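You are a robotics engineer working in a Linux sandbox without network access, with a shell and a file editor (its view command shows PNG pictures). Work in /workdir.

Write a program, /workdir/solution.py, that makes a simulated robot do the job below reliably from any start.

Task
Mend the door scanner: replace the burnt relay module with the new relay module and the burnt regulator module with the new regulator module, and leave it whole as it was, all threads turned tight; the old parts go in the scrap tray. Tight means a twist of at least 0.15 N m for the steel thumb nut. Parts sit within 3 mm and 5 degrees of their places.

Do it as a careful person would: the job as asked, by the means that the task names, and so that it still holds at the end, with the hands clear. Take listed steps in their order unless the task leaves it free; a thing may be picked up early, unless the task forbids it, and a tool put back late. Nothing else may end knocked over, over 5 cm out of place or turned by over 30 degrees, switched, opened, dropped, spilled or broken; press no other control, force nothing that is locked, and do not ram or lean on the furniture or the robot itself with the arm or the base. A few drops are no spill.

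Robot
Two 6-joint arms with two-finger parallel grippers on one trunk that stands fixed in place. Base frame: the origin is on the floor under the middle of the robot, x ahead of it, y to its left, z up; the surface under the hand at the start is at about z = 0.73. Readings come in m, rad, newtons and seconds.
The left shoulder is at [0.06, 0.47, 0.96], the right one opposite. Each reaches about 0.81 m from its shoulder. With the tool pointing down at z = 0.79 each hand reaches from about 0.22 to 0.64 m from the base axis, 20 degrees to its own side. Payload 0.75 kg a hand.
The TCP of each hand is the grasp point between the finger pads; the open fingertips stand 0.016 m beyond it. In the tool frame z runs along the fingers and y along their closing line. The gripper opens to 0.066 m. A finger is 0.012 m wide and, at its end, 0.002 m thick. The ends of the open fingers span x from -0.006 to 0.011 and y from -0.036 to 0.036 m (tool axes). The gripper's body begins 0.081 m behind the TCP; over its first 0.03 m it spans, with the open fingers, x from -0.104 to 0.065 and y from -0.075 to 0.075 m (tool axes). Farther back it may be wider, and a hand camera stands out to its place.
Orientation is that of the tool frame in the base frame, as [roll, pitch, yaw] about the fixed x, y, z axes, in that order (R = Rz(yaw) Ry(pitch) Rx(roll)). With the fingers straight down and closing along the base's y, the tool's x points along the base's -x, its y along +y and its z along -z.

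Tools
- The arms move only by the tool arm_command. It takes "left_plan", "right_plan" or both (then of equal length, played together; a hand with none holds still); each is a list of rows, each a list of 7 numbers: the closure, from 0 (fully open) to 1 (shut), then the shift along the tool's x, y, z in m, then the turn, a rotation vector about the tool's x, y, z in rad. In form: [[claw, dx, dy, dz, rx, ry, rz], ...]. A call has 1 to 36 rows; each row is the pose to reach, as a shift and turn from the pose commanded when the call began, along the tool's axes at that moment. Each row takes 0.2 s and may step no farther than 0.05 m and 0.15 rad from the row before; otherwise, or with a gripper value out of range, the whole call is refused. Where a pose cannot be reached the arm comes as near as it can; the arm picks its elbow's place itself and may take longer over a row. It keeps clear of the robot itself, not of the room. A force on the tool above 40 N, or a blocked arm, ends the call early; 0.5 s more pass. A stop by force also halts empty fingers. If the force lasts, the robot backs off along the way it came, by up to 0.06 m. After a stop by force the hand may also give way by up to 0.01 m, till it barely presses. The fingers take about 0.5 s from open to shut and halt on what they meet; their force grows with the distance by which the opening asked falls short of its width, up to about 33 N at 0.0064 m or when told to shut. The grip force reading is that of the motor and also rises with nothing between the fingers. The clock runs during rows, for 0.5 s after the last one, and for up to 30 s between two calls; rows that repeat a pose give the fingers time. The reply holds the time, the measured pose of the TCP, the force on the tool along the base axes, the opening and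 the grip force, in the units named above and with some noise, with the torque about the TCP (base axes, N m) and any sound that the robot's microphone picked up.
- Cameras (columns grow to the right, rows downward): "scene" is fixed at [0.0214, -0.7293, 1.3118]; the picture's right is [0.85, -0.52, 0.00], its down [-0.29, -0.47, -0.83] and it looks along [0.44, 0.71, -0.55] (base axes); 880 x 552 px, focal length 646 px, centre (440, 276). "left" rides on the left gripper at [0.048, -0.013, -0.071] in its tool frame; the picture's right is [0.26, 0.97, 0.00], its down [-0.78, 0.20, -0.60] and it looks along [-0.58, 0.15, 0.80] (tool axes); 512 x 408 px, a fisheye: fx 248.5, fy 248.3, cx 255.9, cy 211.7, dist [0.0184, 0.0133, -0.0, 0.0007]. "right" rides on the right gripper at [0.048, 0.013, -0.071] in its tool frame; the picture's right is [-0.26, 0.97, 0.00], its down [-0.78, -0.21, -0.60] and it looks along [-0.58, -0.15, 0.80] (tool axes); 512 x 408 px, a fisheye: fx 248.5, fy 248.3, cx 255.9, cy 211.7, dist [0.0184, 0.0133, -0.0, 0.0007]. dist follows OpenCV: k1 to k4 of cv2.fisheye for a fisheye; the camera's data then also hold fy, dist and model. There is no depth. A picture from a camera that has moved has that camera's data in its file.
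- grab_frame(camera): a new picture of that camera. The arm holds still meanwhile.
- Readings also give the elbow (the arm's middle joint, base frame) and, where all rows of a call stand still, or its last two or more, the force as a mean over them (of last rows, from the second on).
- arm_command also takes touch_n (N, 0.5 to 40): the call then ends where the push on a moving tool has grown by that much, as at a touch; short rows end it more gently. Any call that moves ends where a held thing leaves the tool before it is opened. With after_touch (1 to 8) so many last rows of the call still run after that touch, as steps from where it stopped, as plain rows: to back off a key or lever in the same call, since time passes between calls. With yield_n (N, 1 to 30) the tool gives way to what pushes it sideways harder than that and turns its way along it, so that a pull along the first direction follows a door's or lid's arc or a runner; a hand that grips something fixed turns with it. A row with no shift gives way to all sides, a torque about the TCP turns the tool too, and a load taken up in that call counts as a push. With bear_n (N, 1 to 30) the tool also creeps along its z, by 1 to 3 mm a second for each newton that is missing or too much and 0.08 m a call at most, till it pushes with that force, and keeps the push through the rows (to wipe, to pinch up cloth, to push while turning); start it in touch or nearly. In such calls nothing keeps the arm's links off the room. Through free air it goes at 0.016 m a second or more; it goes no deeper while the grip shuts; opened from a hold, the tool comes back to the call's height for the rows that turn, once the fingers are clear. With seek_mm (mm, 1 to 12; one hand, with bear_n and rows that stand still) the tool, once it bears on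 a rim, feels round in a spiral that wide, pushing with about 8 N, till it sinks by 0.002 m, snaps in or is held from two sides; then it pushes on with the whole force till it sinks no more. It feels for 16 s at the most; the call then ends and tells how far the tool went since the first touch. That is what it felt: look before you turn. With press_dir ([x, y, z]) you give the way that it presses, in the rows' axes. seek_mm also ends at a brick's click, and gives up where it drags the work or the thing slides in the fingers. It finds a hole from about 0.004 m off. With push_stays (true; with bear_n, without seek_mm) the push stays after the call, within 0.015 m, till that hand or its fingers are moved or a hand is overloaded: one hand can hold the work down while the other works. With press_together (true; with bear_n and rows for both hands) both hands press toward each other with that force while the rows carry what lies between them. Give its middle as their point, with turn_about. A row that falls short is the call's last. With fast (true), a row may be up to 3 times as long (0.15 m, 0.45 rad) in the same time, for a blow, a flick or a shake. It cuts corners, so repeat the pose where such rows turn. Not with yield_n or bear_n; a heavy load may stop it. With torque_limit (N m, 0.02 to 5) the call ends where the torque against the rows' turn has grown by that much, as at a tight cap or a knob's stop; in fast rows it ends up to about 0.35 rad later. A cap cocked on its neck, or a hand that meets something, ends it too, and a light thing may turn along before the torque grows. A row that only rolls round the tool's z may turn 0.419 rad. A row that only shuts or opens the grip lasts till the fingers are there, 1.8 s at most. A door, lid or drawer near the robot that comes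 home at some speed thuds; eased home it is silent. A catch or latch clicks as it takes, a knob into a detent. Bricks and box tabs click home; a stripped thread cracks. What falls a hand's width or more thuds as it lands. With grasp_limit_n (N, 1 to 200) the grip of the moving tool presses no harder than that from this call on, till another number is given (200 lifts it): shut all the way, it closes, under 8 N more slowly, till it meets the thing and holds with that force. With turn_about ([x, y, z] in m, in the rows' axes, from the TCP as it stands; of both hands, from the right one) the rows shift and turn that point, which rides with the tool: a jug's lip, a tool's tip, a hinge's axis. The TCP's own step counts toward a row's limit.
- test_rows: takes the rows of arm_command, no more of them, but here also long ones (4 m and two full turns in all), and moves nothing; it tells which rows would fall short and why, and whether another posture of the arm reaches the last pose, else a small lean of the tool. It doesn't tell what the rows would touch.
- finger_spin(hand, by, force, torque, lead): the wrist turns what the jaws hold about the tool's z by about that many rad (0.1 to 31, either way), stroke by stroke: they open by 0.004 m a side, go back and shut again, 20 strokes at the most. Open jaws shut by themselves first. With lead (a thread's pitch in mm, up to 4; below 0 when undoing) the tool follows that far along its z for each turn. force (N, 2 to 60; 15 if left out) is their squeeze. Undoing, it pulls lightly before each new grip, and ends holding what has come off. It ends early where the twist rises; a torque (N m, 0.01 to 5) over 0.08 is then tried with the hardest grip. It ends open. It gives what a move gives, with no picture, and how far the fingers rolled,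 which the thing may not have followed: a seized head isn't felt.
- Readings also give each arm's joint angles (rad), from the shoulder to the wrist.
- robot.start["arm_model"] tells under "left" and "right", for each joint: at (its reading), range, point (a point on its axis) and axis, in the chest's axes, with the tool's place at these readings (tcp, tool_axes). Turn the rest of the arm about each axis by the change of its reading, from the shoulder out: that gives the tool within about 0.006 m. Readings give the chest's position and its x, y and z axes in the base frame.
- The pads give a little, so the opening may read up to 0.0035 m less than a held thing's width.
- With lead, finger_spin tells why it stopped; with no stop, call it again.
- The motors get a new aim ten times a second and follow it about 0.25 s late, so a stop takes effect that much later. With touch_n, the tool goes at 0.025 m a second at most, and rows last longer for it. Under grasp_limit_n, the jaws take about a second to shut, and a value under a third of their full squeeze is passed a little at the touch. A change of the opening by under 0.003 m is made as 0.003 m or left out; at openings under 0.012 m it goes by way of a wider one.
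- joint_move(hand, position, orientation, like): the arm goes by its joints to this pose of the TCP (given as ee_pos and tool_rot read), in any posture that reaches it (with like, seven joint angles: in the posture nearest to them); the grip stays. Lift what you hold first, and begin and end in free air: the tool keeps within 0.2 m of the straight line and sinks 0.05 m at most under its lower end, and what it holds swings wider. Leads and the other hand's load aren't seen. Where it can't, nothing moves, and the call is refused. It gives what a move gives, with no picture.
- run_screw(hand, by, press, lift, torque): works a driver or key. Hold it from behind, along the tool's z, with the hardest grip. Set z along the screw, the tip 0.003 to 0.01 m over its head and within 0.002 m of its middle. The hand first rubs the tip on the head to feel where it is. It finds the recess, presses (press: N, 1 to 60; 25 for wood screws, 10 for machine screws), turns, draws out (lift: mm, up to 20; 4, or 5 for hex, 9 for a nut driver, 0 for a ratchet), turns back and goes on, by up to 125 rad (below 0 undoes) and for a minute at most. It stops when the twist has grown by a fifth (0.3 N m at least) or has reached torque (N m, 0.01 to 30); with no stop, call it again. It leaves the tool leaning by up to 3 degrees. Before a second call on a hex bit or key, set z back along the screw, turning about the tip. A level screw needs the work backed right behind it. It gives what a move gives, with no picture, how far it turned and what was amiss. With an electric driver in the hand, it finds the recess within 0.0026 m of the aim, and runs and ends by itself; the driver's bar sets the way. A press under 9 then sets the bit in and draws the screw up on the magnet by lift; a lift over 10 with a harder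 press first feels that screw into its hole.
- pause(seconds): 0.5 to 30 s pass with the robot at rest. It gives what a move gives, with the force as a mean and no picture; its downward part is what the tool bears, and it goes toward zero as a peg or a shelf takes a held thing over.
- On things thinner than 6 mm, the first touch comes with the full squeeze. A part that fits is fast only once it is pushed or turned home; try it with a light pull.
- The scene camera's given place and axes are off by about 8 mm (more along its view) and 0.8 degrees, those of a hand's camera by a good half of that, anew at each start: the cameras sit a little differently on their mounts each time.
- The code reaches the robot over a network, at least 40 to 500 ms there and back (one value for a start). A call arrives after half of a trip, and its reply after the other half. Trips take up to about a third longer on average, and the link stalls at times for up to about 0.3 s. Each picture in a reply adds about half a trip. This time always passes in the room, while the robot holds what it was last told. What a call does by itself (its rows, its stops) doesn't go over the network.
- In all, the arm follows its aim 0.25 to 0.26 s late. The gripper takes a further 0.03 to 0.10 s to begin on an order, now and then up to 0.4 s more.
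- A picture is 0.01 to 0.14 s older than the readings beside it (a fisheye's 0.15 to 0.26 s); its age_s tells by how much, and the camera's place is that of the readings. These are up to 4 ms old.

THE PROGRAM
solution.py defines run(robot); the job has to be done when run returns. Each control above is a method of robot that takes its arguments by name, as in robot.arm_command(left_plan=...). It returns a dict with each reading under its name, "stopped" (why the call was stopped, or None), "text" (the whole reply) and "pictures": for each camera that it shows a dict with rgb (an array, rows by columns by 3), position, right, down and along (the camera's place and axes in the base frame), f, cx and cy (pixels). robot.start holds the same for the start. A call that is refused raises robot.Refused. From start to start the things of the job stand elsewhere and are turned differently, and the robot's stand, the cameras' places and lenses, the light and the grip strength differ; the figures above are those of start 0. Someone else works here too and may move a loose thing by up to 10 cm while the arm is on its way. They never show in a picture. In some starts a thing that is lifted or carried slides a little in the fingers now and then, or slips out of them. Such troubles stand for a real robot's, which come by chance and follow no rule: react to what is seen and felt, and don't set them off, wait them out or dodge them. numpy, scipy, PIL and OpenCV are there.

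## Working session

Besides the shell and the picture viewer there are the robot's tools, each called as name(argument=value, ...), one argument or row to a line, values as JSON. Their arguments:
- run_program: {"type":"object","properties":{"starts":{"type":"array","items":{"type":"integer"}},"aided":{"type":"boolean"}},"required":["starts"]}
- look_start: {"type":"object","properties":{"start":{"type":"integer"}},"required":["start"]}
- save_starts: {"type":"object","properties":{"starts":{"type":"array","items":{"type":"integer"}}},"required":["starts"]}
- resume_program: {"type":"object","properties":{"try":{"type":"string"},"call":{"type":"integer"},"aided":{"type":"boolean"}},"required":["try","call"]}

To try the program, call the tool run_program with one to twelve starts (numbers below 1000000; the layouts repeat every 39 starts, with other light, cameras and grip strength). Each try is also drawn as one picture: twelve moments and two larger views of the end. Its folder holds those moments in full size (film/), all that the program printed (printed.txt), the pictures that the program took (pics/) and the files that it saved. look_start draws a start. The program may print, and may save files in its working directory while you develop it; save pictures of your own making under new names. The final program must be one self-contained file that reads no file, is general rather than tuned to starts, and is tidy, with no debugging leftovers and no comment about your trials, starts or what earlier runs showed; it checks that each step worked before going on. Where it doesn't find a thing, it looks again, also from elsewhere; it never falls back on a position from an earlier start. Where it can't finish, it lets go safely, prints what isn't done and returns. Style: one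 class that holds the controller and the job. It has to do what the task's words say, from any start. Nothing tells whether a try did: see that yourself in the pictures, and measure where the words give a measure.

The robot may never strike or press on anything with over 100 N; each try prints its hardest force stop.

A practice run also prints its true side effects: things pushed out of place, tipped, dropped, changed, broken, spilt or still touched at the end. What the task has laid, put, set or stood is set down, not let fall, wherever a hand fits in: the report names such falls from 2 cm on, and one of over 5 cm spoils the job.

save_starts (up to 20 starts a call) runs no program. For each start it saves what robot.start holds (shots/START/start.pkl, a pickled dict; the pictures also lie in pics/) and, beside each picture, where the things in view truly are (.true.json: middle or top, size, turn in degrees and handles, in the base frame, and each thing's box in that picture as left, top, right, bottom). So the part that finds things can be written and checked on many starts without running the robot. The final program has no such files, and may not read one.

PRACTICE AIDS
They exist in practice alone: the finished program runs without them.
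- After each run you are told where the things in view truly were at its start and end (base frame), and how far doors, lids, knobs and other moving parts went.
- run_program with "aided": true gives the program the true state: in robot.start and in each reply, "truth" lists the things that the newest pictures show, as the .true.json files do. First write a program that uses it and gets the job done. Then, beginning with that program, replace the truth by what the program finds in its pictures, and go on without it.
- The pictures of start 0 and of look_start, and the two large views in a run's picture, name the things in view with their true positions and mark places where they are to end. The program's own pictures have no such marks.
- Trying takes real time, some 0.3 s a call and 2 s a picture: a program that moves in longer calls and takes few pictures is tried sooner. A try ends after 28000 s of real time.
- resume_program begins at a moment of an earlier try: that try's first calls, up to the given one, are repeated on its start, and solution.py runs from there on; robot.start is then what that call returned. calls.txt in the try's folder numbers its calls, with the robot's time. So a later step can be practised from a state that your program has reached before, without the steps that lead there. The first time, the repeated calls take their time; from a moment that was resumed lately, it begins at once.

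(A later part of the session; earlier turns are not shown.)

```bash
cd /workdir; cat tools/geo.py tools/ctl.py
```

```text
import cv2
import numpy as np
from scipy.spatial.transform import Rotation

MM = 0.001


def turn(vector):
    return Rotation.from_rotvec(vector).as_matrix()


def turn_of(matrix):
    return Rotation.from_matrix(matrix[:3, :3]).as_rotvec()


def frame(place=(0, 0, 0), axes=np.eye(3)):
    pose = np.eye(4)
    pose[:3, :3], pose[:3, 3] = axes, place
    return pose


def inverse(pose):
    return frame(-pose[:3, :3].T @ pose[:3, 3], pose[:3, :3].T)


def apply(pose, points):
    return np.asarray(points) @ pose[:3, :3].T + pose[:3, 3]


def unit(vectors):
    return vectors / (np.linalg.norm(vectors, axis=-1, keepdims=True) + 1e-12)


def nudge(step, pivot):
    """The motion that turns by step[3:] about the pivot and shifts by step[:3]."""
    axes = turn(step[3:])
    return frame(pivot + step[:3] - axes @ pivot, axes)


def project(lens, points):
    """Pixels of points given in the camera's frame."""
    side = np.hypot(points[:, 0], points[:, 1]) + 1e-12
    angle = np.arctan2(side, points[:, 2])
    if lens.get("model") == "fisheye":
        radius = angle * np.polyval([*lens["dist"][::-1], 1], angle ** 2)
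    else:
        radius = np.tan(np.minimum(angle, 1.5))
    return points[:, :2] * (radius / side)[:, None] * [lens["f"], lens.get("fy", lens["f"])] + [lens["cx"], lens["cy"]]


def rays(lens, pixels):
    """Unit rays in the camera's frame through pixels."""
    flat = (np.asarray(pixels, float) - [lens["cx"], lens["cy"]]) / [lens["f"], lens.get("fy", lens["f"])]
    radius = np.linalg.norm(flat, axis=1) + 1e-12
    angle = np.arctan(radius)
    if lens.get("model") == "fisheye":
        for _ in range(8):
            angle = radius / np.polyval([*lens["dist"][::-1], 1], angle ** 2)
    return np.c_[flat * (np.sin(angle) / radius)[:, None], np.cos(angle)]


def block(x, y, across, along, foot, top, colour, weight=1):
    return [0, *(MM * np.array([x, y, (foot + top) / 2, across / 2, along / 2, (top - foot) / 2])), *colour, weight]


def disc(x, y, diameter, foot, top, colour, weight=1):
    return [1, *block(x, y, diameter, diameter, foot, top, colour, weight)[1:]]


def cast(eye, directions, bodies, ground=(110, 125, 140)):
    """Depth, colour and face number of what rays meet first among bodies [(solids, pose), ...]."""
    count = len(directions)
    depth, colour, face = np.full(count, np.inf), np.tile(np.array(ground, float), (count, 1)), np.full(count, -1)
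    for number, (solids, pose) in enumerate(bodies):
        origin = (apply(inverse(pose), eye) - solids[:, 1:4])[None]
        way = (directions @ pose[:3, :3] + 1e-12)[:, None]
        middle, half = -origin / way, solids[:, 4:7] / np.abs(way)
        near, far = middle - half, middle + half
        round_ = solids[:, 0] == 1
        flat = (way[..., :2] ** 2).sum(-1)
        closest = -(origin[:, round_, :2] * way[..., :2]).sum(-1) / flat
        chord = closest ** 2 - ((origin[:, round_, :2] ** 2).sum(-1) - solids[round_, 4] ** 2) / flat
        chord = np.where(chord > 0, np.sqrt(np.abs(chord)), -1)
        near[:, round_, :2], far[:, round_, :2] = (closest - chord)[..., None], (closest + chord)[..., None]
        enter = near.max(-1)
        enter[(enter > far.min(-1)) | (enter < 0)] = np.inf
        first, each = enter.argmin(1), np.arange(count)
        side, nearer = near[each, first].argmax(-1), enter[each, first] < depth
        depth[nearer] = enter[each, first][nearer]
        colour[nearer] = (solids[first, 7:10] * np.where(side == 2, 1, 0.7)[:, None])[nearer]
        face[nearer] = (1000 * number + 3 * first + side)[nearer]
    return depth, colour, face


def outline(solids, eye, spacing):
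    """Points, tangents and solid numbers along the edges of solids, as seen from an eye in their frame."""
    points, tangents, owners = [], [], []
    for number, solid in enumerate(solids):
        middle, half = solid[1:4], solid[4:7]
        if not solid[10]:
            continue
        step = spacing * np.linalg.norm(middle - eye)
        levels = (1, -1) if half[2] > 0.3 * MM else (1,)
        lines = []
        if solid[0]:
            angle = np.linspace(0, 2 * np.pi, max(10, int(2 * np.pi * half[0] / step)), endpoint=False)
            ring = np.c_[np.cos(angle), np.sin(angle), 0 * angle]
            for level in levels:
                points.append(middle + half * (ring + [0, 0, level]))
                tangents.append(np.cross([0, 0, 1], ring))
            towards = eye - middle
            spread = np.arccos(min(1, half[0] / np.hypot(*towards[:2])))
            for angle in np.arctan2(towards[1], towards[0]) + np.array([-spread, spread]):
                lines.append(([np.cos(angle), np.sin(angle), 0], 2))
        else:
            for a in (-1, 1):
                lines += [([0, a, level], 0) for level in levels] + [([a, 0, level], 1) for level in levels]
                lines += [([a, b, 0], 2) for b in (-1, 1)]
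        for corner, axis in lines:
            count = min(int(2 * half[axis] / step + 0.3), 40)
            if count:
                along = (np.arange(count) + 0.7) / (count + 0.4) * 2 - 1
                points.append(middle + half * (corner + along[:, None] * np.eye(3)[axis]))
                tangents.append(np.tile(np.eye(3)[axis], (count, 1)))
        owners += [number] * (sum(map(len, points)) - len(owners))
    return np.vstack(points), np.vstack(tangents), np.array(owners)


def tone(rgb):
    """Log colours, with brightness counting less than hue so that shadows matter little."""
    logs = np.log(np.asarray(rgb, np.float32) + 12)
    return logs - 0.6 * logs.mean(-1, keepdims=True)


def sample(image, pixels):
    pixels = pixels.astype(np.float32)
    return cv2.remap(image, pixels[..., 0], pixels[..., 1], cv2.INTER_LINEAR, borderMode=cv2.BORDER_REPLICATE)


def edges_seen(view, bodies, others, spacing=0.016):
    """The bodies' edge points that the view should show, with the change of tone expected across each."""
    eye, into = view.pose[:3, 3], inverse(view.pose)
    points, tangents, owners, weights = [], [], [], []
    for number, (solids, pose) in enumerate(bodies):
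        point, tangent, owner = outline(solids, apply(inverse(pose), eye), spacing)
        points.append(apply(pose, point))
        tangents.append(tangent @ pose[:3, :3].T)
        owners.append(1000 * number + 3 * owner)
        weights.append(solids[owner, 10])
    points, tangents, owners, weights = (np.concatenate(each) for each in (points, tangents, owners, weights))
    pixels = project(view.lens, apply(into, points))
    along = project(view.lens, apply(into, points + MM * tangents)) - pixels
    normals = unit(along[:, ::-1] * [1, -1])
    reach = np.linalg.norm(points - eye, axis=1)
    keep = (sample(view.clear, pixels[None])[0] > 0) & (np.linalg.norm(along, axis=1) * reach > 0.06)
    points, pixels, normals, owners, weights, reach = (each[keep] for each in (points, pixels, normals, owners, weights, reach))
    offsets = np.array([-2.2, -0.15, 0.15, 2.2])[:, None, None]
    directions = rays(view.lens, (pixels + offsets * normals).reshape(-1, 2)) @ view.pose[:3, :3].T
    depth, colour, face = cast(eye, directions, bodies + others)
    depth, colour, face = depth.reshape(4, -1), colour.reshape(4, -1, 3), face.reshape(4, -1)
    own = ((face >= owners) & (face < owners + 3) & (np.abs(depth - reach) < 2 * MM))[1:3].any(0)
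    change = tone(colour[2]) - tone(colour[1])
    alone = np.abs(colour[[0, 3]] - colour[[1, 2]]).max((0, 2)) < 1
    keep = own & (face[1] != face[2]) & (np.linalg.norm(change, axis=1) > 0.05)
    return dict(points=points[keep], normals=normals[keep], change=change[keep], owners=owners[keep],
                weights=(weights * np.where(alone, 1, 0.3))[keep])


def slopes(view, edges, motion, pivot):
    """Pixels of the moved edge points, and how they shift with each part of a further nudge."""
    into, points = inverse(view.pose), apply(motion, edges["points"])
    pixels = project(view.lens, apply(into, points))
    shifted = [project(view.lens, apply(into @ nudge(step, pivot), points)) for step in 1e-5 * np.eye(6)]
    return pixels, (np.stack(shifted, -1) - pixels[..., None]) / 1e-5


def measure(view, edges, pixels, span):
    """How far along its normal each edge lies from its pixel, and how clearly it shows."""
    steps = np.arange(-span - 2, span + 2.1, 0.5)
    normals, each = edges["normals"], np.arange(len(pixels))
    line = pixels[:, None] + steps[:, None] * normals[:, None]
    aside = normals[:, None, ::-1] * [1, -1]
    profile = sum(sample(view.rgb, line + k * aside) for k in (-1, 0, 1)) / 3
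    tones, size = tone(profile), np.linalg.norm(edges["change"], axis=1, keepdims=True)
    change = tones[:, 4:] - tones[:, :-4]
    response = np.einsum("nsc,nc->ns", change, unit(edges["change"]))
    match = response / (np.linalg.norm(change, axis=2) + 1e-6)
    peak = (response[:, 1:-1] >= response[:, :-2]) & (response[:, 1:-1] >= response[:, 2:])
    clarity = (np.clip(response / (0.03 + 0.35 * size), 0, 1) * np.clip(2 * match - 0.5, 0, 1))[:, 1:-1] * peak
    best = (clarity * np.exp(-0.5 * (steps[3:-3] / span) ** 2)).argmax(1)
    around = np.clip(best[:, None] + 3 + np.arange(-5, 6), 0, len(steps) - 1)
    local = profile[each[:, None], around]
    rise = np.einsum("nsc,nc->ns", np.diff(local, axis=1), unit(local[:, 8] - local[:, 2]))
    rise = np.clip(rise - 0.3 * rise.max(1, keepdims=True), 0, None) ** 2
    offset = steps[best + 3] + (rise * (np.arange(-4.5, 5) / 2)).sum(1) / (rise.sum(1) + 1e-9)
    return offset, clarity[each, best]


def search(views, edges, pivot, root, rng):
    """The nudge, among those that the spread allows, that lays the edges best on the pictures."""
    laid = [slopes(view, seen, np.eye(4), pivot) for view, seen in zip(views, edges)]
    width = max(np.sqrt(((slope @ root) ** 2).sum((1, 2)).mean()) for _, slope in laid)
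    best, scale = np.zeros((1, 6)), 1.0
    while width * scale > 1.2:
        blur = np.clip(width * scale / 5, 1, 3)
        tries = best[rng.integers(len(best), size=1500)] + scale * rng.normal(size=(1500, 6))
        tries[:len(best)] = best
        score = 0
        for view, seen, (pixels, slope) in zip(views, edges, laid):
            few = rng.permutation(len(pixels))[:250]
            smooth = cv2.GaussianBlur(tone(view.rgb), (0, 0), blur)
            spots = pixels[few] + np.einsum("nij,tj->tni", slope[few], tries @ root.T)
            across = (0.7 + blur) * seen["normals"][few]
            change = sample(smooth, spots + across) - sample(smooth, spots - across)
            size = np.linalg.norm(seen["change"][few], axis=1)
            response = np.einsum("tnc,nc->tn", change, unit(seen["change"][few])) / (0.03 + 0.5 * size)
            score = score + np.clip(response, -0.2, 1) @ seen["weights"][few] / seen["weights"][few].sum() / len(views)
        best = tries[np.argsort(0.004 * (tries ** 2).sum(1) - score)[:15]]
        scale *= 0.55
    return root @ best[0]


def edges_of(bodies, others=()):
    """What fit needs to know of bodies that move as one among others."""
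    return lambda view, motion: edges_seen(view, [(solids, motion @ pose) for solids, pose in bodies], list(others))


def fit(views, model, pivot, root):
    """Move a model till its edges lie on the views' pictures.

    root is a square root of the covariance of the nudge about the pivot. Returns the motion, the share of
    the edges found in place, and the covariance that is left.
    """
    motion, rng = np.eye(4), np.random.default_rng(0)

    def seen():
        pairs = [(view, model(view, motion)) for view in views]
        return [pair for pair in pairs if len(pair[1]["points"]) >= 8]

    pairs = seen()
    if pairs:
        motion = nudge(search(*zip(*pairs), pivot, root, rng), pivot)
    for spans in ((4, 3, 3), (2.5, 2, 2)):
        pairs, start = seen(), inverse(motion)
        if not pairs:
            return np.eye(4), 0.0, root @ root.T
        for span in spans:
            rows, offsets, weights, found = [], [], [], []
            for view, edges in pairs:
                pixels, slope = slopes(view, edges, motion @ start, apply(motion, pivot))
                offset, clarity = measure(view, edges, pixels, span)
                rows.append(np.einsum("ni,nij->nj", edges["normals"], slope) @ root)
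                offsets.append(offset)
                weights.append(edges["weights"])
                found.append(clarity)
            rows, offsets, weights, found = (np.concatenate(each) for each in (rows, offsets, weights, found))
            gone = np.linalg.solve(root, np.r_[apply(motion, pivot) - pivot, turn_of(motion)])
            step = np.zeros(6)
            for _ in range(5):
                near = found / (1 + ((offsets - rows @ step) / (0.35 * span)) ** 2) ** 2
                normal = (rows.T * near * weights) @ rows + np.eye(6)
                step = np.linalg.solve(normal, (rows.T * near * weights) @ offsets - gone)
            motion = nudge(root @ step, apply(motion, pivot)) @ motion
    share = (weights * found * (np.abs(offsets - rows @ step) < 1)).sum() / weights.sum()
    return motion, share, root @ np.linalg.inv(normal) @ root.T
from types import SimpleNamespace
from scipy.linalg import block_diag
from geo import *

UP = np.array([0.0, 0.0, 1.0])
DOWN = np.diag([-1.0, 1.0, -1.0])
JOINTS = [0, 1, 3, 4, 5, 6]
OPEN = 0.066
MOUNTS = {"left": frame((0.048, -0.0128, -0.0708), turn((-0.544, -0.4188, 1.2642))),
          "right": frame((0.048, 0.0128, -0.0708), turn((-0.4485, -0.5824, 1.7594)))}
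FINGER_EDGES = MM * np.array([[(6, 0.1, 16.4), (0.4, 0, 16.2)], [(-2.7, 0.3, 13.1), (-21.2, 5.4, -38.9)],
                              [(16.4, 18, -23.1), (8.8, 2.8, 13.7)]])
FINGER_HULLS = [MM * np.array([(9, 0, 17), (9, 2, 17), (-2, 0, 17), (-25, 6, -50), (19, 23, -35), (19, 4, -35)]),
                MM * np.array([(x, y, z) for x, z in ((18, -24), (25, -33), (24, -46), (10, -78), (-24, -78), (-24, -50))
                               for y in (3, 30)])]
SPREAD = np.array([0.01] * 3 + [0.004, 0.004, 0.05] + [0.02] * 3 + [0.04] * 3 + [0.02] * 4 + [0.004, 0.003, 0.005] + [0.005] * 3)
SLACK = np.array([0.002, 0.015, 0.006, 0.002, 0.004, 0.004])
JERK = np.array([0.001, 0.002, 0.004, 0.002, 0.003, 0.003])
PAD = np.array([0.0033, 0, 0.0163])
WOBBLE = np.array([0.0004] * 3 + [0.003] * 3)


def difference(goal, pose):
    """The shift and turn, in the outer frame's axes, that lead from a pose to a goal."""
    return np.r_[goal[:3, 3] - pose[:3, 3], turn_of(goal[:3, :3] @ pose[:3, :3].T)]


def moved(pose, shift=(0, 0, 0), twist=(0, 0, 0)):
    return nudge(np.r_[shift, twist], pose[:3, 3]) @ pose


def carried(lever):
    """What turns a nudge about one point into the same nudge about a point this far from it."""
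    return np.block([[np.eye(3), np.cross(np.eye(3), lever).T], [np.zeros((3, 3)), np.eye(3)]])


def forward(arm, angles):
    """The tool's pose at these joint angles, and its Jacobian."""
    motion, axes, points = np.eye(4), [], []
    for axis, point, axes_turned in zip(arm.axes, arm.points, turn(arm.axes * (angles - arm.rest)[:, None])):
        axes.append(motion[:3, :3] @ axis)
        points.append(apply(motion, point))
        motion = motion @ frame(point - axes_turned @ point, axes_turned)
    pose = motion @ arm.tool
    return pose, np.c_[np.cross(axes, pose[:3, 3] - points), axes].T


def solve(arm, goal, angles):
    """Joint angles near the given ones that bring the tool nearest to a goal."""
    for _ in range(40):
        pose, slope = forward(arm, angles)
        step = np.linalg.solve(slope.T @ slope + 1e-5 * np.eye(6), slope.T @ difference(goal, pose))
        angles = angles + step * min(1, 0.4 / (np.abs(step).max() + 1e-12))
        angles[2] = max(angles[2], 0.22)
        if np.abs(step).max() < 1e-5:
            break
    return angles


def true_pose(arm, angles, errors):
    """The tool's pose in the job's frame, given the errors of the stand and of the joints' zeros and their sag."""
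    pose, slope = forward(arm, angles)
    lever = slope[2] + np.cross(slope[3:].T, -0.1 * pose[:3, 2])[:, 2]
    sag = np.r_[0, errors[12:16] * lever[1:5], 0]
    return nudge(errors[:6], np.array([0.45, 0, 0.78])) @ forward(arm, angles + errors[6:12] + sag)[0]


def mount(hand, errors):
    return moved(MOUNTS[hand.name], errors[16:19], errors[19:22])


def pose_in(picture):
    axes = np.array([picture["right"], picture["down"], picture["along"]]).T
    return frame(picture["position"], Rotation.from_matrix(axes).as_matrix())


def finger_edges(tool, width):
    """What fit needs to know of the fingers' outline."""
    def model(view, motion):
        points, tangents, motion = [], [], motion @ tool
        for side in (1, -1):
            for (first, last), count in zip(FINGER_EDGES * [1, side, 1] + [0, side * width / 2, 0], (5, 22, 18)):
                points.append(np.linspace(first, last, count))
                tangents.append(np.tile(side * unit(first - last), (count, 1)))
        into = inverse(view.pose) @ motion
        points, tangents = np.vstack(points), np.vstack(tangents)
        along = project(view.lens, apply(into, points + MM * tangents)) - project(view.lens, apply(into, points))
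        change = np.tile(tone([130, 135, 140]) - tone([45, 45, 45]), (len(points), 1))
        return dict(points=apply(motion, points), normals=unit(along[:, ::-1] * [1, -1]), change=change,
                    weights=np.ones(len(points)))
    return model


class Control:
    def __init__(self, robot):
        self.robot = robot
        self.doubt, self.things = np.zeros((0, 0)), []
        self.hands = [self.new_hand(name) for name in ("left", "right")]
        self.read(robot.start)
        for hand in self.hands:
            hand.command = hand.reading
            hand.skew = pose_in(robot.start["pictures"][hand.name])[:3, 3] - (hand.reading @ MOUNTS[hand.name])[:3, 3]

    # What is known: one Kalman filter over the errors of both arms and the poses of all things

    def new_state(self, spread):
        self.doubt = block_diag(self.doubt, np.diag(spread ** 2))
        return slice(len(self.doubt) - len(spread), len(self.doubt))

    def new_hand(self, name):
        start = self.robot.start
        model, chest = start["arm_model"][name], frame(start["chest position"], np.array(start["chest axes"]).T)
        tool = frame(model["tcp"], Rotation.from_matrix(np.array(model["tool_axes"]).T).as_matrix())
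        arm = SimpleNamespace(rest=np.array(model["at"])[JOINTS], limits=np.array(model["range"])[JOINTS],
                              points=apply(chest, np.array(model["point"])[JOINTS]), tool=chest @ tool,
                              axes=unit(np.array(model["axis"])[JOINTS] @ chest[:3, :3].T))
        return SimpleNamespace(name=name, arm=arm, errors=np.zeros(22), at=self.new_state(SPREAD), closure=0.0, parent=None,
                               side=np.sign(arm.points[0, 1]), lag=np.c_[np.zeros(6), SLACK],
                               lag_doubt=np.array([np.diag([1, 0.1]) * (slack + 0.003) ** 2 for slack in SLACK]))

    def new_thing(self, name, solids, local, parent=None):
        thing = SimpleNamespace(name=name, solids=solids, local=local, parent=parent, at=self.new_state(np.zeros(6)))
        self.things.append(thing)
        return thing

    def pose(self, item):
        if item is None:
            return np.eye(4)
        if hasattr(item, "arm"):
            return true_pose(item.arm, item.angles, item.errors)
        return self.pose(item.parent) @ item.local

    def camera(self, hand, errors):
        return true_pose(hand.arm, hand.angles, errors) @ mount(hand, errors)

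    def rides(self, thing, carrier):
        return thing is carrier or (thing is not None and self.rides(thing.parent, carrier))

    def loosen(self, thing, spread, pivot=None):
        """Allow for a thing having shifted and turned by so much along and about its carrier's axes."""
        root = np.diag(spread) if pivot is None else carried(thing.local[:3, 3] - pivot) @ np.diag(spread)
        self.doubt[thing.at, thing.at] += root @ root.T

    def attach(self, thing, parent, spread, local=None, pivot=None):
        thing.local = inverse(self.pose(parent)) @ self.pose(thing) if local is None else local
        thing.parent = parent
        self.doubt[thing.at], self.doubt[:, thing.at] = 0, 0
        self.loosen(thing, spread, pivot)

    def sway(self, item, pivot, pose_at=None):
        """How an item is nudged about a pivot by each of the filter's states."""
        if item is None:
            return np.zeros((6, len(self.doubt)))
        slope = self.sway(item.parent, pivot)
        if hasattr(item, "arm"):
            pose_at = pose_at or (lambda errors: true_pose(item.arm, item.angles, errors))
            pose = pose_at(item.errors)
            own = np.array([difference(pose_at(item.errors + step), pose) for step in 1e-5 * np.eye(22)]).T / 1e-5
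        else:
            pose, own = self.pose(item), np.kron(np.eye(2), self.pose(item.parent)[:3, :3])
        slope[:, item.at] += carried(pivot - pose[:3, 3]) @ own
        return slope

    def read(self, reply):
        for hand in self.hands:
            place, angles, joints, force, torque, hand.width = (reply[f"{hand.name}_{key}"] for key in (
                "ee_pos", "tool_rot", "joint angles", "wrist_force", "wrist_torque", "width"))
            hand.force, hand.torque = np.array(reply.get(f"{hand.name}_mean force", force)), np.array(torque)
            self.note(hand, frame(place, Rotation.from_euler("xyz", angles).as_matrix()), np.array(joints)[JOINTS])
        self.reply = reply
        return reply

    @staticmethod
    def note(hand, reading, angles):
        """Take the joint angles that agree best with both the joints' and the tool's readings."""
        pose, slope = forward(hand.arm, angles)
        weighted = slope.T * [100, 100, 100, 2, 2, 2]
        hand.angles = angles + np.linalg.solve(weighted @ slope + 0.3 * np.eye(6), weighted @ difference(reading, pose))
        hand.reading = reading

    # Seeing

    def view_of(self, hand, picture):
        self.note(hand, moved(pose_in(picture), -hand.skew) @ inverse(MOUNTS[hand.name]), hand.angles)
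        rgb = picture["rgb"].astype(np.float32)
        clear = np.pad(np.ones((len(rgb) - 8, rgb.shape[1] - 8), np.uint8), 4)
        rows, columns = np.indices(clear.shape)
        clear[np.hypot(columns - picture["cx"], rows - picture["cy"]) > 1.09 * picture["f"]] = 0
        view = SimpleNamespace(hand=hand, rgb=rgb, lens=picture, clear=clear, pose=self.camera(hand, hand.errors))
        for side in (1, -1):
            for hull in FINGER_HULLS:
                corners = apply(inverse(mount(hand, hand.errors)), (hull + [0, hand.width / 2, 0]) * [1, side, 1])
                dense = np.linspace(corners[:, None], corners[None], 6).reshape(-1, 3)
                shape = cv2.convexHull(project(picture, dense).round().astype(np.int32))
                cv2.fillConvexPoly(clear, shape, 0)
                cv2.polylines(clear, [shape], True, 0, 5)
        return view

    def look(self, hand):
        return self.view_of(hand, self.robot.grab_frame(camera=hand.name)["pictures"][hand.name])

    def learn(self, view, item, model, least):
        """Fit the edges of what rides on an item to the view, and correct all that this tells of."""
        hand = view.hand
        view.pose, pivot = self.camera(hand, hand.errors), self.pose(item)[:3, 3]
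        slope = self.sway(item, pivot) - self.sway(hand, pivot, lambda errors: self.camera(hand, errors))
        wobble = carried(pivot - self.pose(hand)[:3, 3]) * WOBBLE * (0.2 if self.rides(item, hand) else 1)
        spread = slope @ self.doubt @ slope.T + wobble @ wobble.T
        motion, share, left = fit([view], model, pivot, np.linalg.cholesky(spread))
        if share >= least:
            gain = self.doubt @ slope.T @ np.linalg.inv(spread)
            step = gain @ np.r_[apply(motion, pivot) - pivot, turn_of(motion)]
            self.doubt = self.doubt - gain @ (spread - left) @ gain.T
            for each in self.hands:
                each.errors = each.errors + step[each.at]
            for each in self.things:
                each.local = moved(each.local, *np.split(step[each.at], 2))
            view.pose = self.camera(hand, hand.errors)
        return share

    def see_fingers(self, view):
        return self.learn(view, view.hand, finger_edges(self.pose(view.hand), view.hand.width), 0.6)

    def see(self, view, thing, least=0.35):
        bodies = [[(each.solids, self.pose(each)) for each in self.things if self.rides(each, thing) == own]
                  for own in (True, False)]
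        return self.learn(view, thing, edges_of(*bodies), least)

    # Motion

    def angles_for(self, hand, goal, angles=None):
        """The joint readings at which the tool truly has this pose."""
        angles = hand.angles if angles is None else angles
        for _ in range(2):
            told = forward(hand.arm, angles)[0]
            aim = goal @ inverse(true_pose(hand.arm, angles, hand.errors)) @ told
            angles = solve(hand.arm, aim, angles)
        return angles

    def send(self, hand, commands, **options):
        """Run the hand through these commanded poses, a row each."""
        steps = [inverse(hand.command) @ command for command in commands]
        twists = [turn_of(step) for step in steps]
        for number, twist in enumerate(twists[1:], 1):
            other = twist - 2 * np.pi * unit(twist)
            if np.linalg.norm(other - twists[number - 1]) < np.linalg.norm(twist - twists[number - 1]):
                twists[number] = other
        rows = [[float(value) for value in (hand.closure, *step[:3, 3], *twist)] for step, twist in zip(steps, twists)]
        reply = self.read(self.robot.arm_command(**{f"{hand.name}_plan": rows}, **options))
        hand.command = hand.reading if reply["stopped"] else commands[-1]
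        return reply

    def follow(self, hand, path, free=True, **options):
        """Lead the joints through these angles, each commanded ahead by as much as its friction holds it back."""
        start, held, ways, commands = hand.angles, hand.angles, np.zeros(6), []
        for angles in path:
            moves = np.abs(angles - held) > 0.4 * JERK
            ways, held = np.where(moves, np.sign(angles - held), ways), np.where(moves, angles, held)
            aim = angles + hand.lag[:, 0] + hand.lag[:, 1] * ways
            commands.append(forward(hand.arm, aim)[0])
        for first in range(0, len(commands), 36):
            reply = self.send(hand, commands[first:first + 36], fast=True, **options)
            if reply["stopped"]:
                return reply
        for joint in np.flatnonzero(ways * free):
            row, doubt = np.array([1, ways[joint]]), hand.lag_doubt[joint]
            doubt += np.diag([0.1 + 4 * np.linalg.norm(held[:5] - start[:5]), 0.02]) * JERK[joint] ** 2
            gain = doubt @ row / (row @ doubt @ row + JERK[joint] ** 2)
            hand.lag[joint] += gain * (aim[joint] - hand.angles[joint] - row @ hand.lag[joint])
            doubt -= np.outer(gain, row @ doubt)
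        return reply

    def trace(self, hand, poses, **options):
        path = [hand.angles]
        for pose in poses:
            path.append(self.angles_for(hand, pose, path[-1]))
        return self.follow(hand, path[1:] + path[-1:], **options)

    def posture(self, hand, goal):
        """The joint readings for a goal anywhere in reach, with the elbow up and the wrist's roll in its range."""
        wrist = apply(goal, [0, 0, -0.2]) - hand.arm.points[0]
        angles = np.array([np.arctan2(wrist[1], wrist[0]), 0.5, 1.3, 0, 1.3, 0])
        twist = forward(hand.arm, angles)[0][:3, :3].T @ goal[:3, :3]
        angles[5] = np.arctan2(twist[1, 0] - twist[0, 1], twist[0, 0] + twist[1, 1])
        angles = self.angles_for(hand, goal, angles)
        angles[5] = (angles[5] + np.pi) % (2 * np.pi) - np.pi
        return angles

    def go(self, hand, goal, pace=0.025, **options):
        """Move along a straight line, turning as the joints would by themselves."""
        first, last, start = hand.angles, self.posture(hand, goal), self.pose(hand)[:3, 3]
        count = int(max(np.linalg.norm(goal[:3, 3] - start) / pace, np.linalg.norm(last - first) / 0.25)) + 1
        path = []
        for share in np.r_[np.arange(1, count) / count, 1 - 0.3 / count, 1, 1]:
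            angles = first + share * (last - first)
            axes = true_pose(hand.arm, angles, hand.errors)[:3, :3]
            path.append(self.angles_for(hand, frame(start + share * (goal[:3, 3] - start), axes), angles))
        return self.follow(hand, path, **options)

    def settle(self, hand, goal, near=0.0007, tries=6, point=PAD):
        """Bring a point of the tool to where it would be at the goal, with the least motion of the joints."""
        goal, tolerance = goal @ frame(point), np.array([near, near, 1.6 * near, 0.015, 0.015, 0.015])
        if np.linalg.norm(difference(goal, self.pose(hand) @ frame(point)) / tolerance) > 6:
            self.go(hand, goal @ frame(-point))
        for n in range(tries + 1):
            pose = self.pose(hand)
            miss = difference(goal, pose @ frame(point)) / tolerance
            if np.linalg.norm(miss) < 1.2 or n == tries:
                break
            slope = carried(pose[:3, :3] @ point) @ forward(hand.arm, hand.angles)[1] / tolerance[:, None]
            step = np.linalg.solve(slope.T @ slope + np.diag(0.02 / JERK ** 2), slope.T @ miss)
            self.follow(hand, [hand.angles + step] * 2)
        print("   settle", n, np.round(miss * tolerance * 1e3, 1))

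    def grip(self, hand, width, **options):
        hand.closure = float(np.clip(1 - width / OPEN, 0, 1))
        return self.send(hand, [hand.command] * 2, **options)
```

```bash
cd /workdir; cat tools/ex.py tools/parts.py tools/rep.py tools/dbg.py tools/refine.py; cat solution.py
```

```text
import sys,pickle; sys.path.insert(0,'/workdir/tools')
from dev import Rec
from ctl import *
from parts import *
def brief(r,h): print('   ',' | '.join(l.replace(h+'_','') for l in r['text'].split('\n') if not l.startswith(('chest','left_' if h=='right' else 'right_')) and 'elbow' not in l and 'allow' not in l))
def tr(r,*names): print('   truth',[(t['name'][-9:],t.get('centre'),t.get('yaw'),t.get('tilt')) for t in r.get('truth',[]) if any(n in t['name'] for n in names)])
def last(C): return C.robot.log[-1][2]
def Rz(a): return turn([0,0,a])
def show(C,t):
    p=C.pose(t); return '%s %s yaw %.1f'%(t.name,np.round(p[:3,3]*1e3,1),np.degrees(np.arctan2(p[1,0],p[0,0])))
def state(C): return {k:v for k,v in C.__dict__.items() if k not in('robot','reply')}
def wrap(job,resume=None,cls=None):
    def run(robot):
        robot=Rec(robot)
        if resume:
            C=object.__new__(cls or Control); C.__dict__.update(pickle.load(open(resume,'rb'))); C.robot=robot
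        else: C=(cls or Control)(robot)
        robot.snap=lambda: pickle.dumps(state(C))
        try: job(C,robot)
        finally: print('calls',robot.n); robot.save(); pickle.dump(state(C),open('state.pkl','wb'))
    return run
FLAT=np.array([1,1,0,0,0,12.])
def tips(place,axes): return frame(place,axes)@frame(-PAD)
def spin(C,H,centre,to,rise=0,**k):
    start=C.pose(H); by=H.angles[5]-to; n=int(abs(by)/0.36)+1
    return C.trace(H,[nudge(np.r_[0,0,rise*s,0,0,by*s],centre)@start for s in np.arange(1,n+1)/n],**k)
def upright(C,H):
    R=C.pose(H)[:3,:3]; return Rz(np.arctan2(-R[1,0],-R[0,0]))@DOWN
def Rx(a): return turn([a,0,0])
def lag(H): return np.round((solve(H.arm,H.command,H.angles)-H.angles)*1e3,1)
def tau(H): return np.round(-forward(H.arm,H.angles)[1][:3].T@H.force,2)
from geo import *
WHITE,NAVY,STEEL=(215,215,205),(35,60,100),(130,130,135)
COVER=np.array([block(0,0,58,170,0,54,WHITE),block(0,0,44,90,54,54.1,NAVY)])
PLATE=np.array([block(0,0,76,196,0,6,(160,170,190))])
NUT=np.array([disc(0,0,22,0,14,STEEL,0.3),disc(0,0,5.5,14,14.1,(50,50,50))])
BLUE,GREY,ORANGE,GREEN,BLACK=(35,60,160),(175,175,160),(220,110,30),(20,100,60),(25,25,25)
PLATE=np.array([block(0,0,76,196,0,6,(160,170,190))]+[disc(0,y,5.5,6,71,(170,170,170),0.3) for y in (-66,66)])
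COIL=np.array([block(0,0,44,152,7,9,BLUE),block(0,0,14,24,9,15,GREY)])
CLAMP=np.array([block(0,0,18,148,29,33,ORANGE),block(0,0,15,90,33,39,ORANGE,0.5)]+[disc(0,y,12,0,29,ORANGE,0.5) for y in (-66,66)])
MAIN=np.array([block(0,0,50,116,6,10,GREEN)])
MAIN=np.array([block(0,0,46,114,6,9,GREEN)])
PLATE=np.vstack([PLATE,MAIN])
DARK=(45,42,42)
OLDRELAY=np.array([block(0,0,26,48,8,10,(70,45,42),0.3),block(0,0,16,20,10,24,DARK,0.3)])
OLDREG=np.array([block(0,0,24,42,8,10,(70,60,42),0.3),block(0,3,15,18,10,24,DARK,0.3)])
RED,YELLOW,CUBE=(170,30,35),(200,165,40),(45,75,190)
SOCKETS=np.array([block(0,y,w,9.3,9,17,(45,45,48)) for y,w in ((46.5,12),(9.5,17.2),(-13.5,19.8),(-44.5,9.5))])
PLATE=np.vstack([PLATE,SOCKETS])
RELAY=np.array([block(0,0,26,48,8,10,RED),block(0,0,15.5,20,10,24,CUBE),block(0,18.5,8.1,5.6,0,8,BLACK),block(0,-18.5,13.2,5.6,0,8,BLACK)])
REG=np.array([block(0,0,24,42,8,10,YELLOW),block(0,3,15,18,10,24,(150,150,150),0.3),disc(2.5,-14,7.5,10,21,(70,70,130),0.5),block(0,15.5,15.7,5.6,0,8,BLACK),block(0,-15.5,5.6,5.6,0,8,BLACK)])
import sys; sys.path.insert(0,'/workdir/tools')
from ex import *
from dbg import draw,ortho,ticks,sheet
def load(run,cls=Control):
    d='/workdir/runs/'+run; log=pickle.load(open(d+'/log.pkl','rb')); snaps=pickle.load(open(d+'/snaps.pkl','rb'))
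    class Get:
        ids=sorted(snaps); 
        def __call__(s,i,keep=None):
            C=object.__new__(cls); C.__dict__.update(pickle.loads(snaps[i]))
            cam=log[i][1]['camera']; H=[h for h in C.hands if h.name==cam][0]
            if keep:
                for h,k in zip(keep.hands,C.hands): h.angles,h.width=k.angles,k.width
                C=keep; H=[h for h in C.hands if h.name==cam][0]
            return C,C.view_of(H,log[i][2]['pictures'][cam])
    g=Get(); g.log=log
    return g
def bodies(C,t=None): return [(e.solids,C.pose(e)) for e in C.things if t is None or C.rides(e,t)]
from geo import *
from types import SimpleNamespace as NS
import pickle
from mont import montage
np.set_printoptions(precision=4,suppress=True,linewidth=170)
def campose(pic): return frame(pic['position'],Rotation.from_matrix(np.array([pic['right'],pic['down'],pic['along']]).T).as_matrix())
def mkview(pic,clear=None):
    rgb=pic['rgb'].astype(np.float32); h,w=rgb.shape[:2]
    c=np.zeros((h,w),np.uint8); c[4:-4,4:-4]=1
    if pic.get('model')=='fisheye':
        Y,X=np.mgrid[:h,:w]; c[np.hypot(X-pic['cx'],Y-pic['cy'])>272]=0
    if clear is not None: c&=clear
    return NS(rgb=rgb,lens=pic,pose=campose(pic),clear=c)
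def pics(log,cam):
    out=[];last=log[0][2]
    for i,(n,k,r) in enumerate(log):
        if 'left_ee_pos' in r: last=r
        if cam in r['pictures']: out.append((i,r['pictures'][cam],last))
    return out
def toolpose(r,h): return frame(r[h+'_ee_pos'],Rotation.from_euler('xyz',r[h+'_tool_rot']).as_matrix())
def draw(view,bodies,others=[],S=3,crop=True,im=None,meas=True,pad=15):
    if im is None: im=cv2.resize(view.rgb[:,:,::-1].astype(np.uint8),None,fx=S,fy=S,interpolation=cv2.INTER_CUBIC)
    e=edges_seen(view,bodies,others,0.012)
    if len(e['points'])==0: return im
    px=project(view.lens,apply(inverse(view.pose),e['points'])); off,cl=measure(view,e,px,2)
    for p,o,c in zip(px,off,cl):
        col=(0,255,0) if (c>0.4 and abs(o)<1) else (0,0,255)
        cv2.circle(im,tuple(np.round(((p+0.5)*S-0.5)*16).astype(int)),16,col,-1,cv2.LINE_AA,4)
    if crop:
        a=np.maximum(px.min(0)-pad,0)*S; b=(px.max(0)+pad)*S
        im=im[int(a[1]):int(b[1]),int(a[0]):int(b[0])]
    return im
def ortho(view,T,xr,yr,z=0,res=0.2):
    """picture right = -y, picture down = -x of frame T (mm)"""
    xs=np.arange(xr[1],xr[0],-res); ys=np.arange(yr[1],yr[0],-res); Y,X=np.meshgrid(ys,xs)
    P=apply(T,np.c_[X.ravel(),Y.ravel(),0*X.ravel()+z]*MM)
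    uv=project(view.lens,apply(inverse(view.pose),P)).reshape(*X.shape,2).astype(np.float32)
    return np.clip(cv2.remap(view.rgb[:,:,::-1].copy(),uv[...,0],uv[...,1],cv2.INTER_CUBIC),0,255).astype(np.uint8)
def ticks(im,xr,yr,res=0.2,step=10):
    im=im.copy()
    for y in range(int(np.ceil(yr[0]/step))*step,int(yr[1]),step):
        u=int(round((yr[1]-y)/res)); cv2.line(im,(u,0),(u,8),(0,255,255),1); cv2.line(im,(u,im.shape[0]-8),(u,im.shape[0]),(0,255,255),1); cv2.putText(im,str(y),(u-10,im.shape[0]-12),0,0.35,(0,255,255),1)
        for x in range(int(np.ceil(xr[0]/step))*step,int(xr[1]),step): cv2.circle(im,(u,int(round((xr[1]-x)/res))),1,(0,255,255),-1)
    for x in range(int(np.ceil(xr[0]/step))*step,int(xr[1]),step):
        v=int(round((xr[1]-x)/res)); cv2.putText(im,str(x),(2,v+4),0,0.35,(0,255,255),1)
    return im
def fitbox(im,w,h):
    s=min(w/im.shape[1],h/im.shape[0]); im=cv2.resize(im,None,fx=s,fy=s,interpolation=cv2.INTER_AREA if s<1 else cv2.INTER_CUBIC)
    o=np.zeros((h,w,3),np.uint8); o[:im.shape[0],:im.shape[1]]=im[:h,:w]; return o
def sheet(ims,cols,w,h,out='/workdir/view/m1.png',labels=None): montage([fitbox(i,w,h) for i in ims],cols,w,out,labels)
from rep import *
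def refine(solids,shots,prior=0.7,iters=6,free=None):
    """shots: list of (view,pose,others). Optimises solids' centre/half sizes and per-view shifts."""
    solids=solids.copy(); s0=solids.copy(); n=len(solids); poses=[p.copy() for _,p,_ in shots]; m=len(shots); gone=np.zeros((m,6))
    ps=np.array([.001,.001,.0004,.003,.003,.01])
    for it in range(iters):
        A=[];b=[];w=[]; cols=[[] for _ in range(n)]
        for k,(v,_,others) in enumerate(shots):
            e=edges_seen(v,[(solids,poses[k])],others,0.008)
            if len(e['points'])<5: continue
            px,sl=slopes(v,e,np.eye(4),poses[k][:3,3]); off,cl=measure(v,e,px,3 if it<2 else 2)
            rows=np.einsum('ni,nij->nj',e['normals'],sl); loc=apply(inverse(poses[k]),e['points']); own=e['owners']//3
            g=rows[:,:3]@poses[k][:3,:3]; co=(loc-solids[own,1:4])/solids[own,4:7]
            a=np.zeros((len(px),6*n+6*m)); a[:,6*n+6*k:6*n+6*k+6]=rows
            for i,o in enumerate(own):
                a[i,6*o:6*o+3]=g[i]; h=g[i]*co[i]
                if solids[o,0]: h=np.array([h[0]+h[1],0,h[2]])
                a[i,6*o+3:6*o+6]=h
            A.append(a);b.append(off);w.append(cl/(1+(off/1.0)**2)*np.where(e['weights']>0,1,0))
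        A,b,w=np.vstack(A),np.concatenate(b),np.concatenate(w)
        pr=np.full((n,6),prior*MM); pr[0,:2]=1e-6
        pr=np.r_[pr.ravel(),np.tile(ps,m)]; cur=np.r_[(solids-s0)[:,1:7].ravel(),gone.ravel()]
        N=(A.T*w)@A+np.diag(1/pr**2); d=np.linalg.solve(N,(A.T*w)@b-cur/pr**2)
        solids[:,1:7]+=d[:6*n].reshape(n,6); r=solids[:,0]==1; solids[r,5]=solids[r,4]; s0[r,5]=s0[r,4]
        for k in range(m): st=d[6*n+6*k:6*n+6*k+6]; gone[k]+=st; poses[k]=moved(poses[k],st[:3],st[3:])
    sd=np.sqrt(np.diag(np.linalg.inv(N)))[:6*n].reshape(n,6)*1e3
    for s,d in zip(solids,sd):
        c,h=s[1:4]*1e3,s[4:7]*1e3; print('  %s x %.1f y %.1f  size %.1f x %.1f  z %.1f..%.1f   sd'%('disc' if s[0] else 'block',c[0],c[1],2*h[0],2*h[1],c[2]-h[2],c[2]+h[2]),np.round(d,1))
    return solids,poses
import sys; sys.path.insert(0,'/workdir/tools')
from ex import *
def job(C,robot):
    L,H=C.hands; P,K,*N=C.things; O=C.things[-2:]
    C.loosen(P,0.004*FLAT)
    RL=Rx(-0.58)@Rz(np.pi/2)@DOWN; RH=Rx(0.42)@Rz(-np.pi/2)@DOWN
    W=lambda y,z: C.pose(P)@tips([0,y,z],RH)
    A=lambda z,y=.055: C.pose(P)@tips([0,y,z],RL)
    C.go(H,W(-.03,.12)); print('place',C.see(C.look(H),P),show(C,P)); C.go(H,W(-.15,.15))
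    L.closure=1-.056/.066
    for g in (A(.12),A(.085,.03),A(.06),A(.03)):
        C.go(L,g); print('place',C.see(C.look(L),P),show(C,P))
    C.settle(L,A(.014)); brief(C.go(L,A(.006),pace=.004,free=False),'left')
    for k in range(6):
        C.send(L,[moved(L.command,[0,0,-.006])]*3); print(k,L.force,L.torque,np.round(C.pose(L)[:3,3]*1e3,1),lag(L),tau(L))
        if L.force[2]>25: break
    C.look(L); tr(last(C),'plate'); robot.grab_frame(camera='scene')
    for o,y,to in ((O[1],-.026,-.44),(O[0],.028,-.39)):
        H.closure=0.5
        G=lambda z: W(y,z)
        C.go(H,G(.09)); C.loosen(P,0.001*FLAT); v=C.look(H); print('place',C.see(v,P),show(C,P))
        C.settle(H,G(.045)); print('place',C.see(C.look(H),P),show(C,P))
        C.settle(H,G(.0255)); brief(C.grip(H,0,grasp_limit_n=200),'right'); robot.grab_frame(camera='scene')
        for k in range(9):
            r=C.send(H,[moved(H.command,[0,0,.004])]*3); print(k,H.force,L.force,np.round(C.pose(H)[:3,3]*1e3,1),lag(H),tau(H),r['stopped'],[l for l in r['text'].split('\n') if 'sound' in l or 'heard' in l])
        C.look(H); tr(last(C),'plate','burnt')
        if [t for t in last(C)['truth'] if 'plate' in t['name']][0]['centre'][2]>0.779:
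            C.go(H,G(.0255),pace=0.005); C.grip(H,0.04); C.go(H,G(.11)); continue
        D=lambda z: frame([0.329,to,0.745-.010])@tips([0,0,z],RH)
        C.go(H,G(.12)); C.go(H,D(.13)); C.go(H,D(.028)); C.grip(H,0.04); C.go(H,D(.13)); C.attach(o,None,0.002*FLAT,frame([0.329,to,0.745]))
    C.go(L,A(.10)); C.go(L,A(.15,.25))
    H.closure=0
    for yaw,d in ((0,[0,0,.078]),(np.pi/2,[0,0.0,.05]),(0,[-.05,0,.08]),(-np.pi/2,[0,0.0,.05])):
        C.go(H,moved(C.pose(H),[0,0,0.83-C.pose(H)[2,3]+.015])); g=tips(apply(C.pose(P),d),Rz(yaw)@DOWN); C.go(H,moved(g,[0,0,0.845-g[2,3]])); C.go(H,g); C.look(H)
    C.go(H,moved(C.pose(H),[0,0,.08]))
run=wrap(job,'/workdir/runs/015_start2/state.pkl')
```

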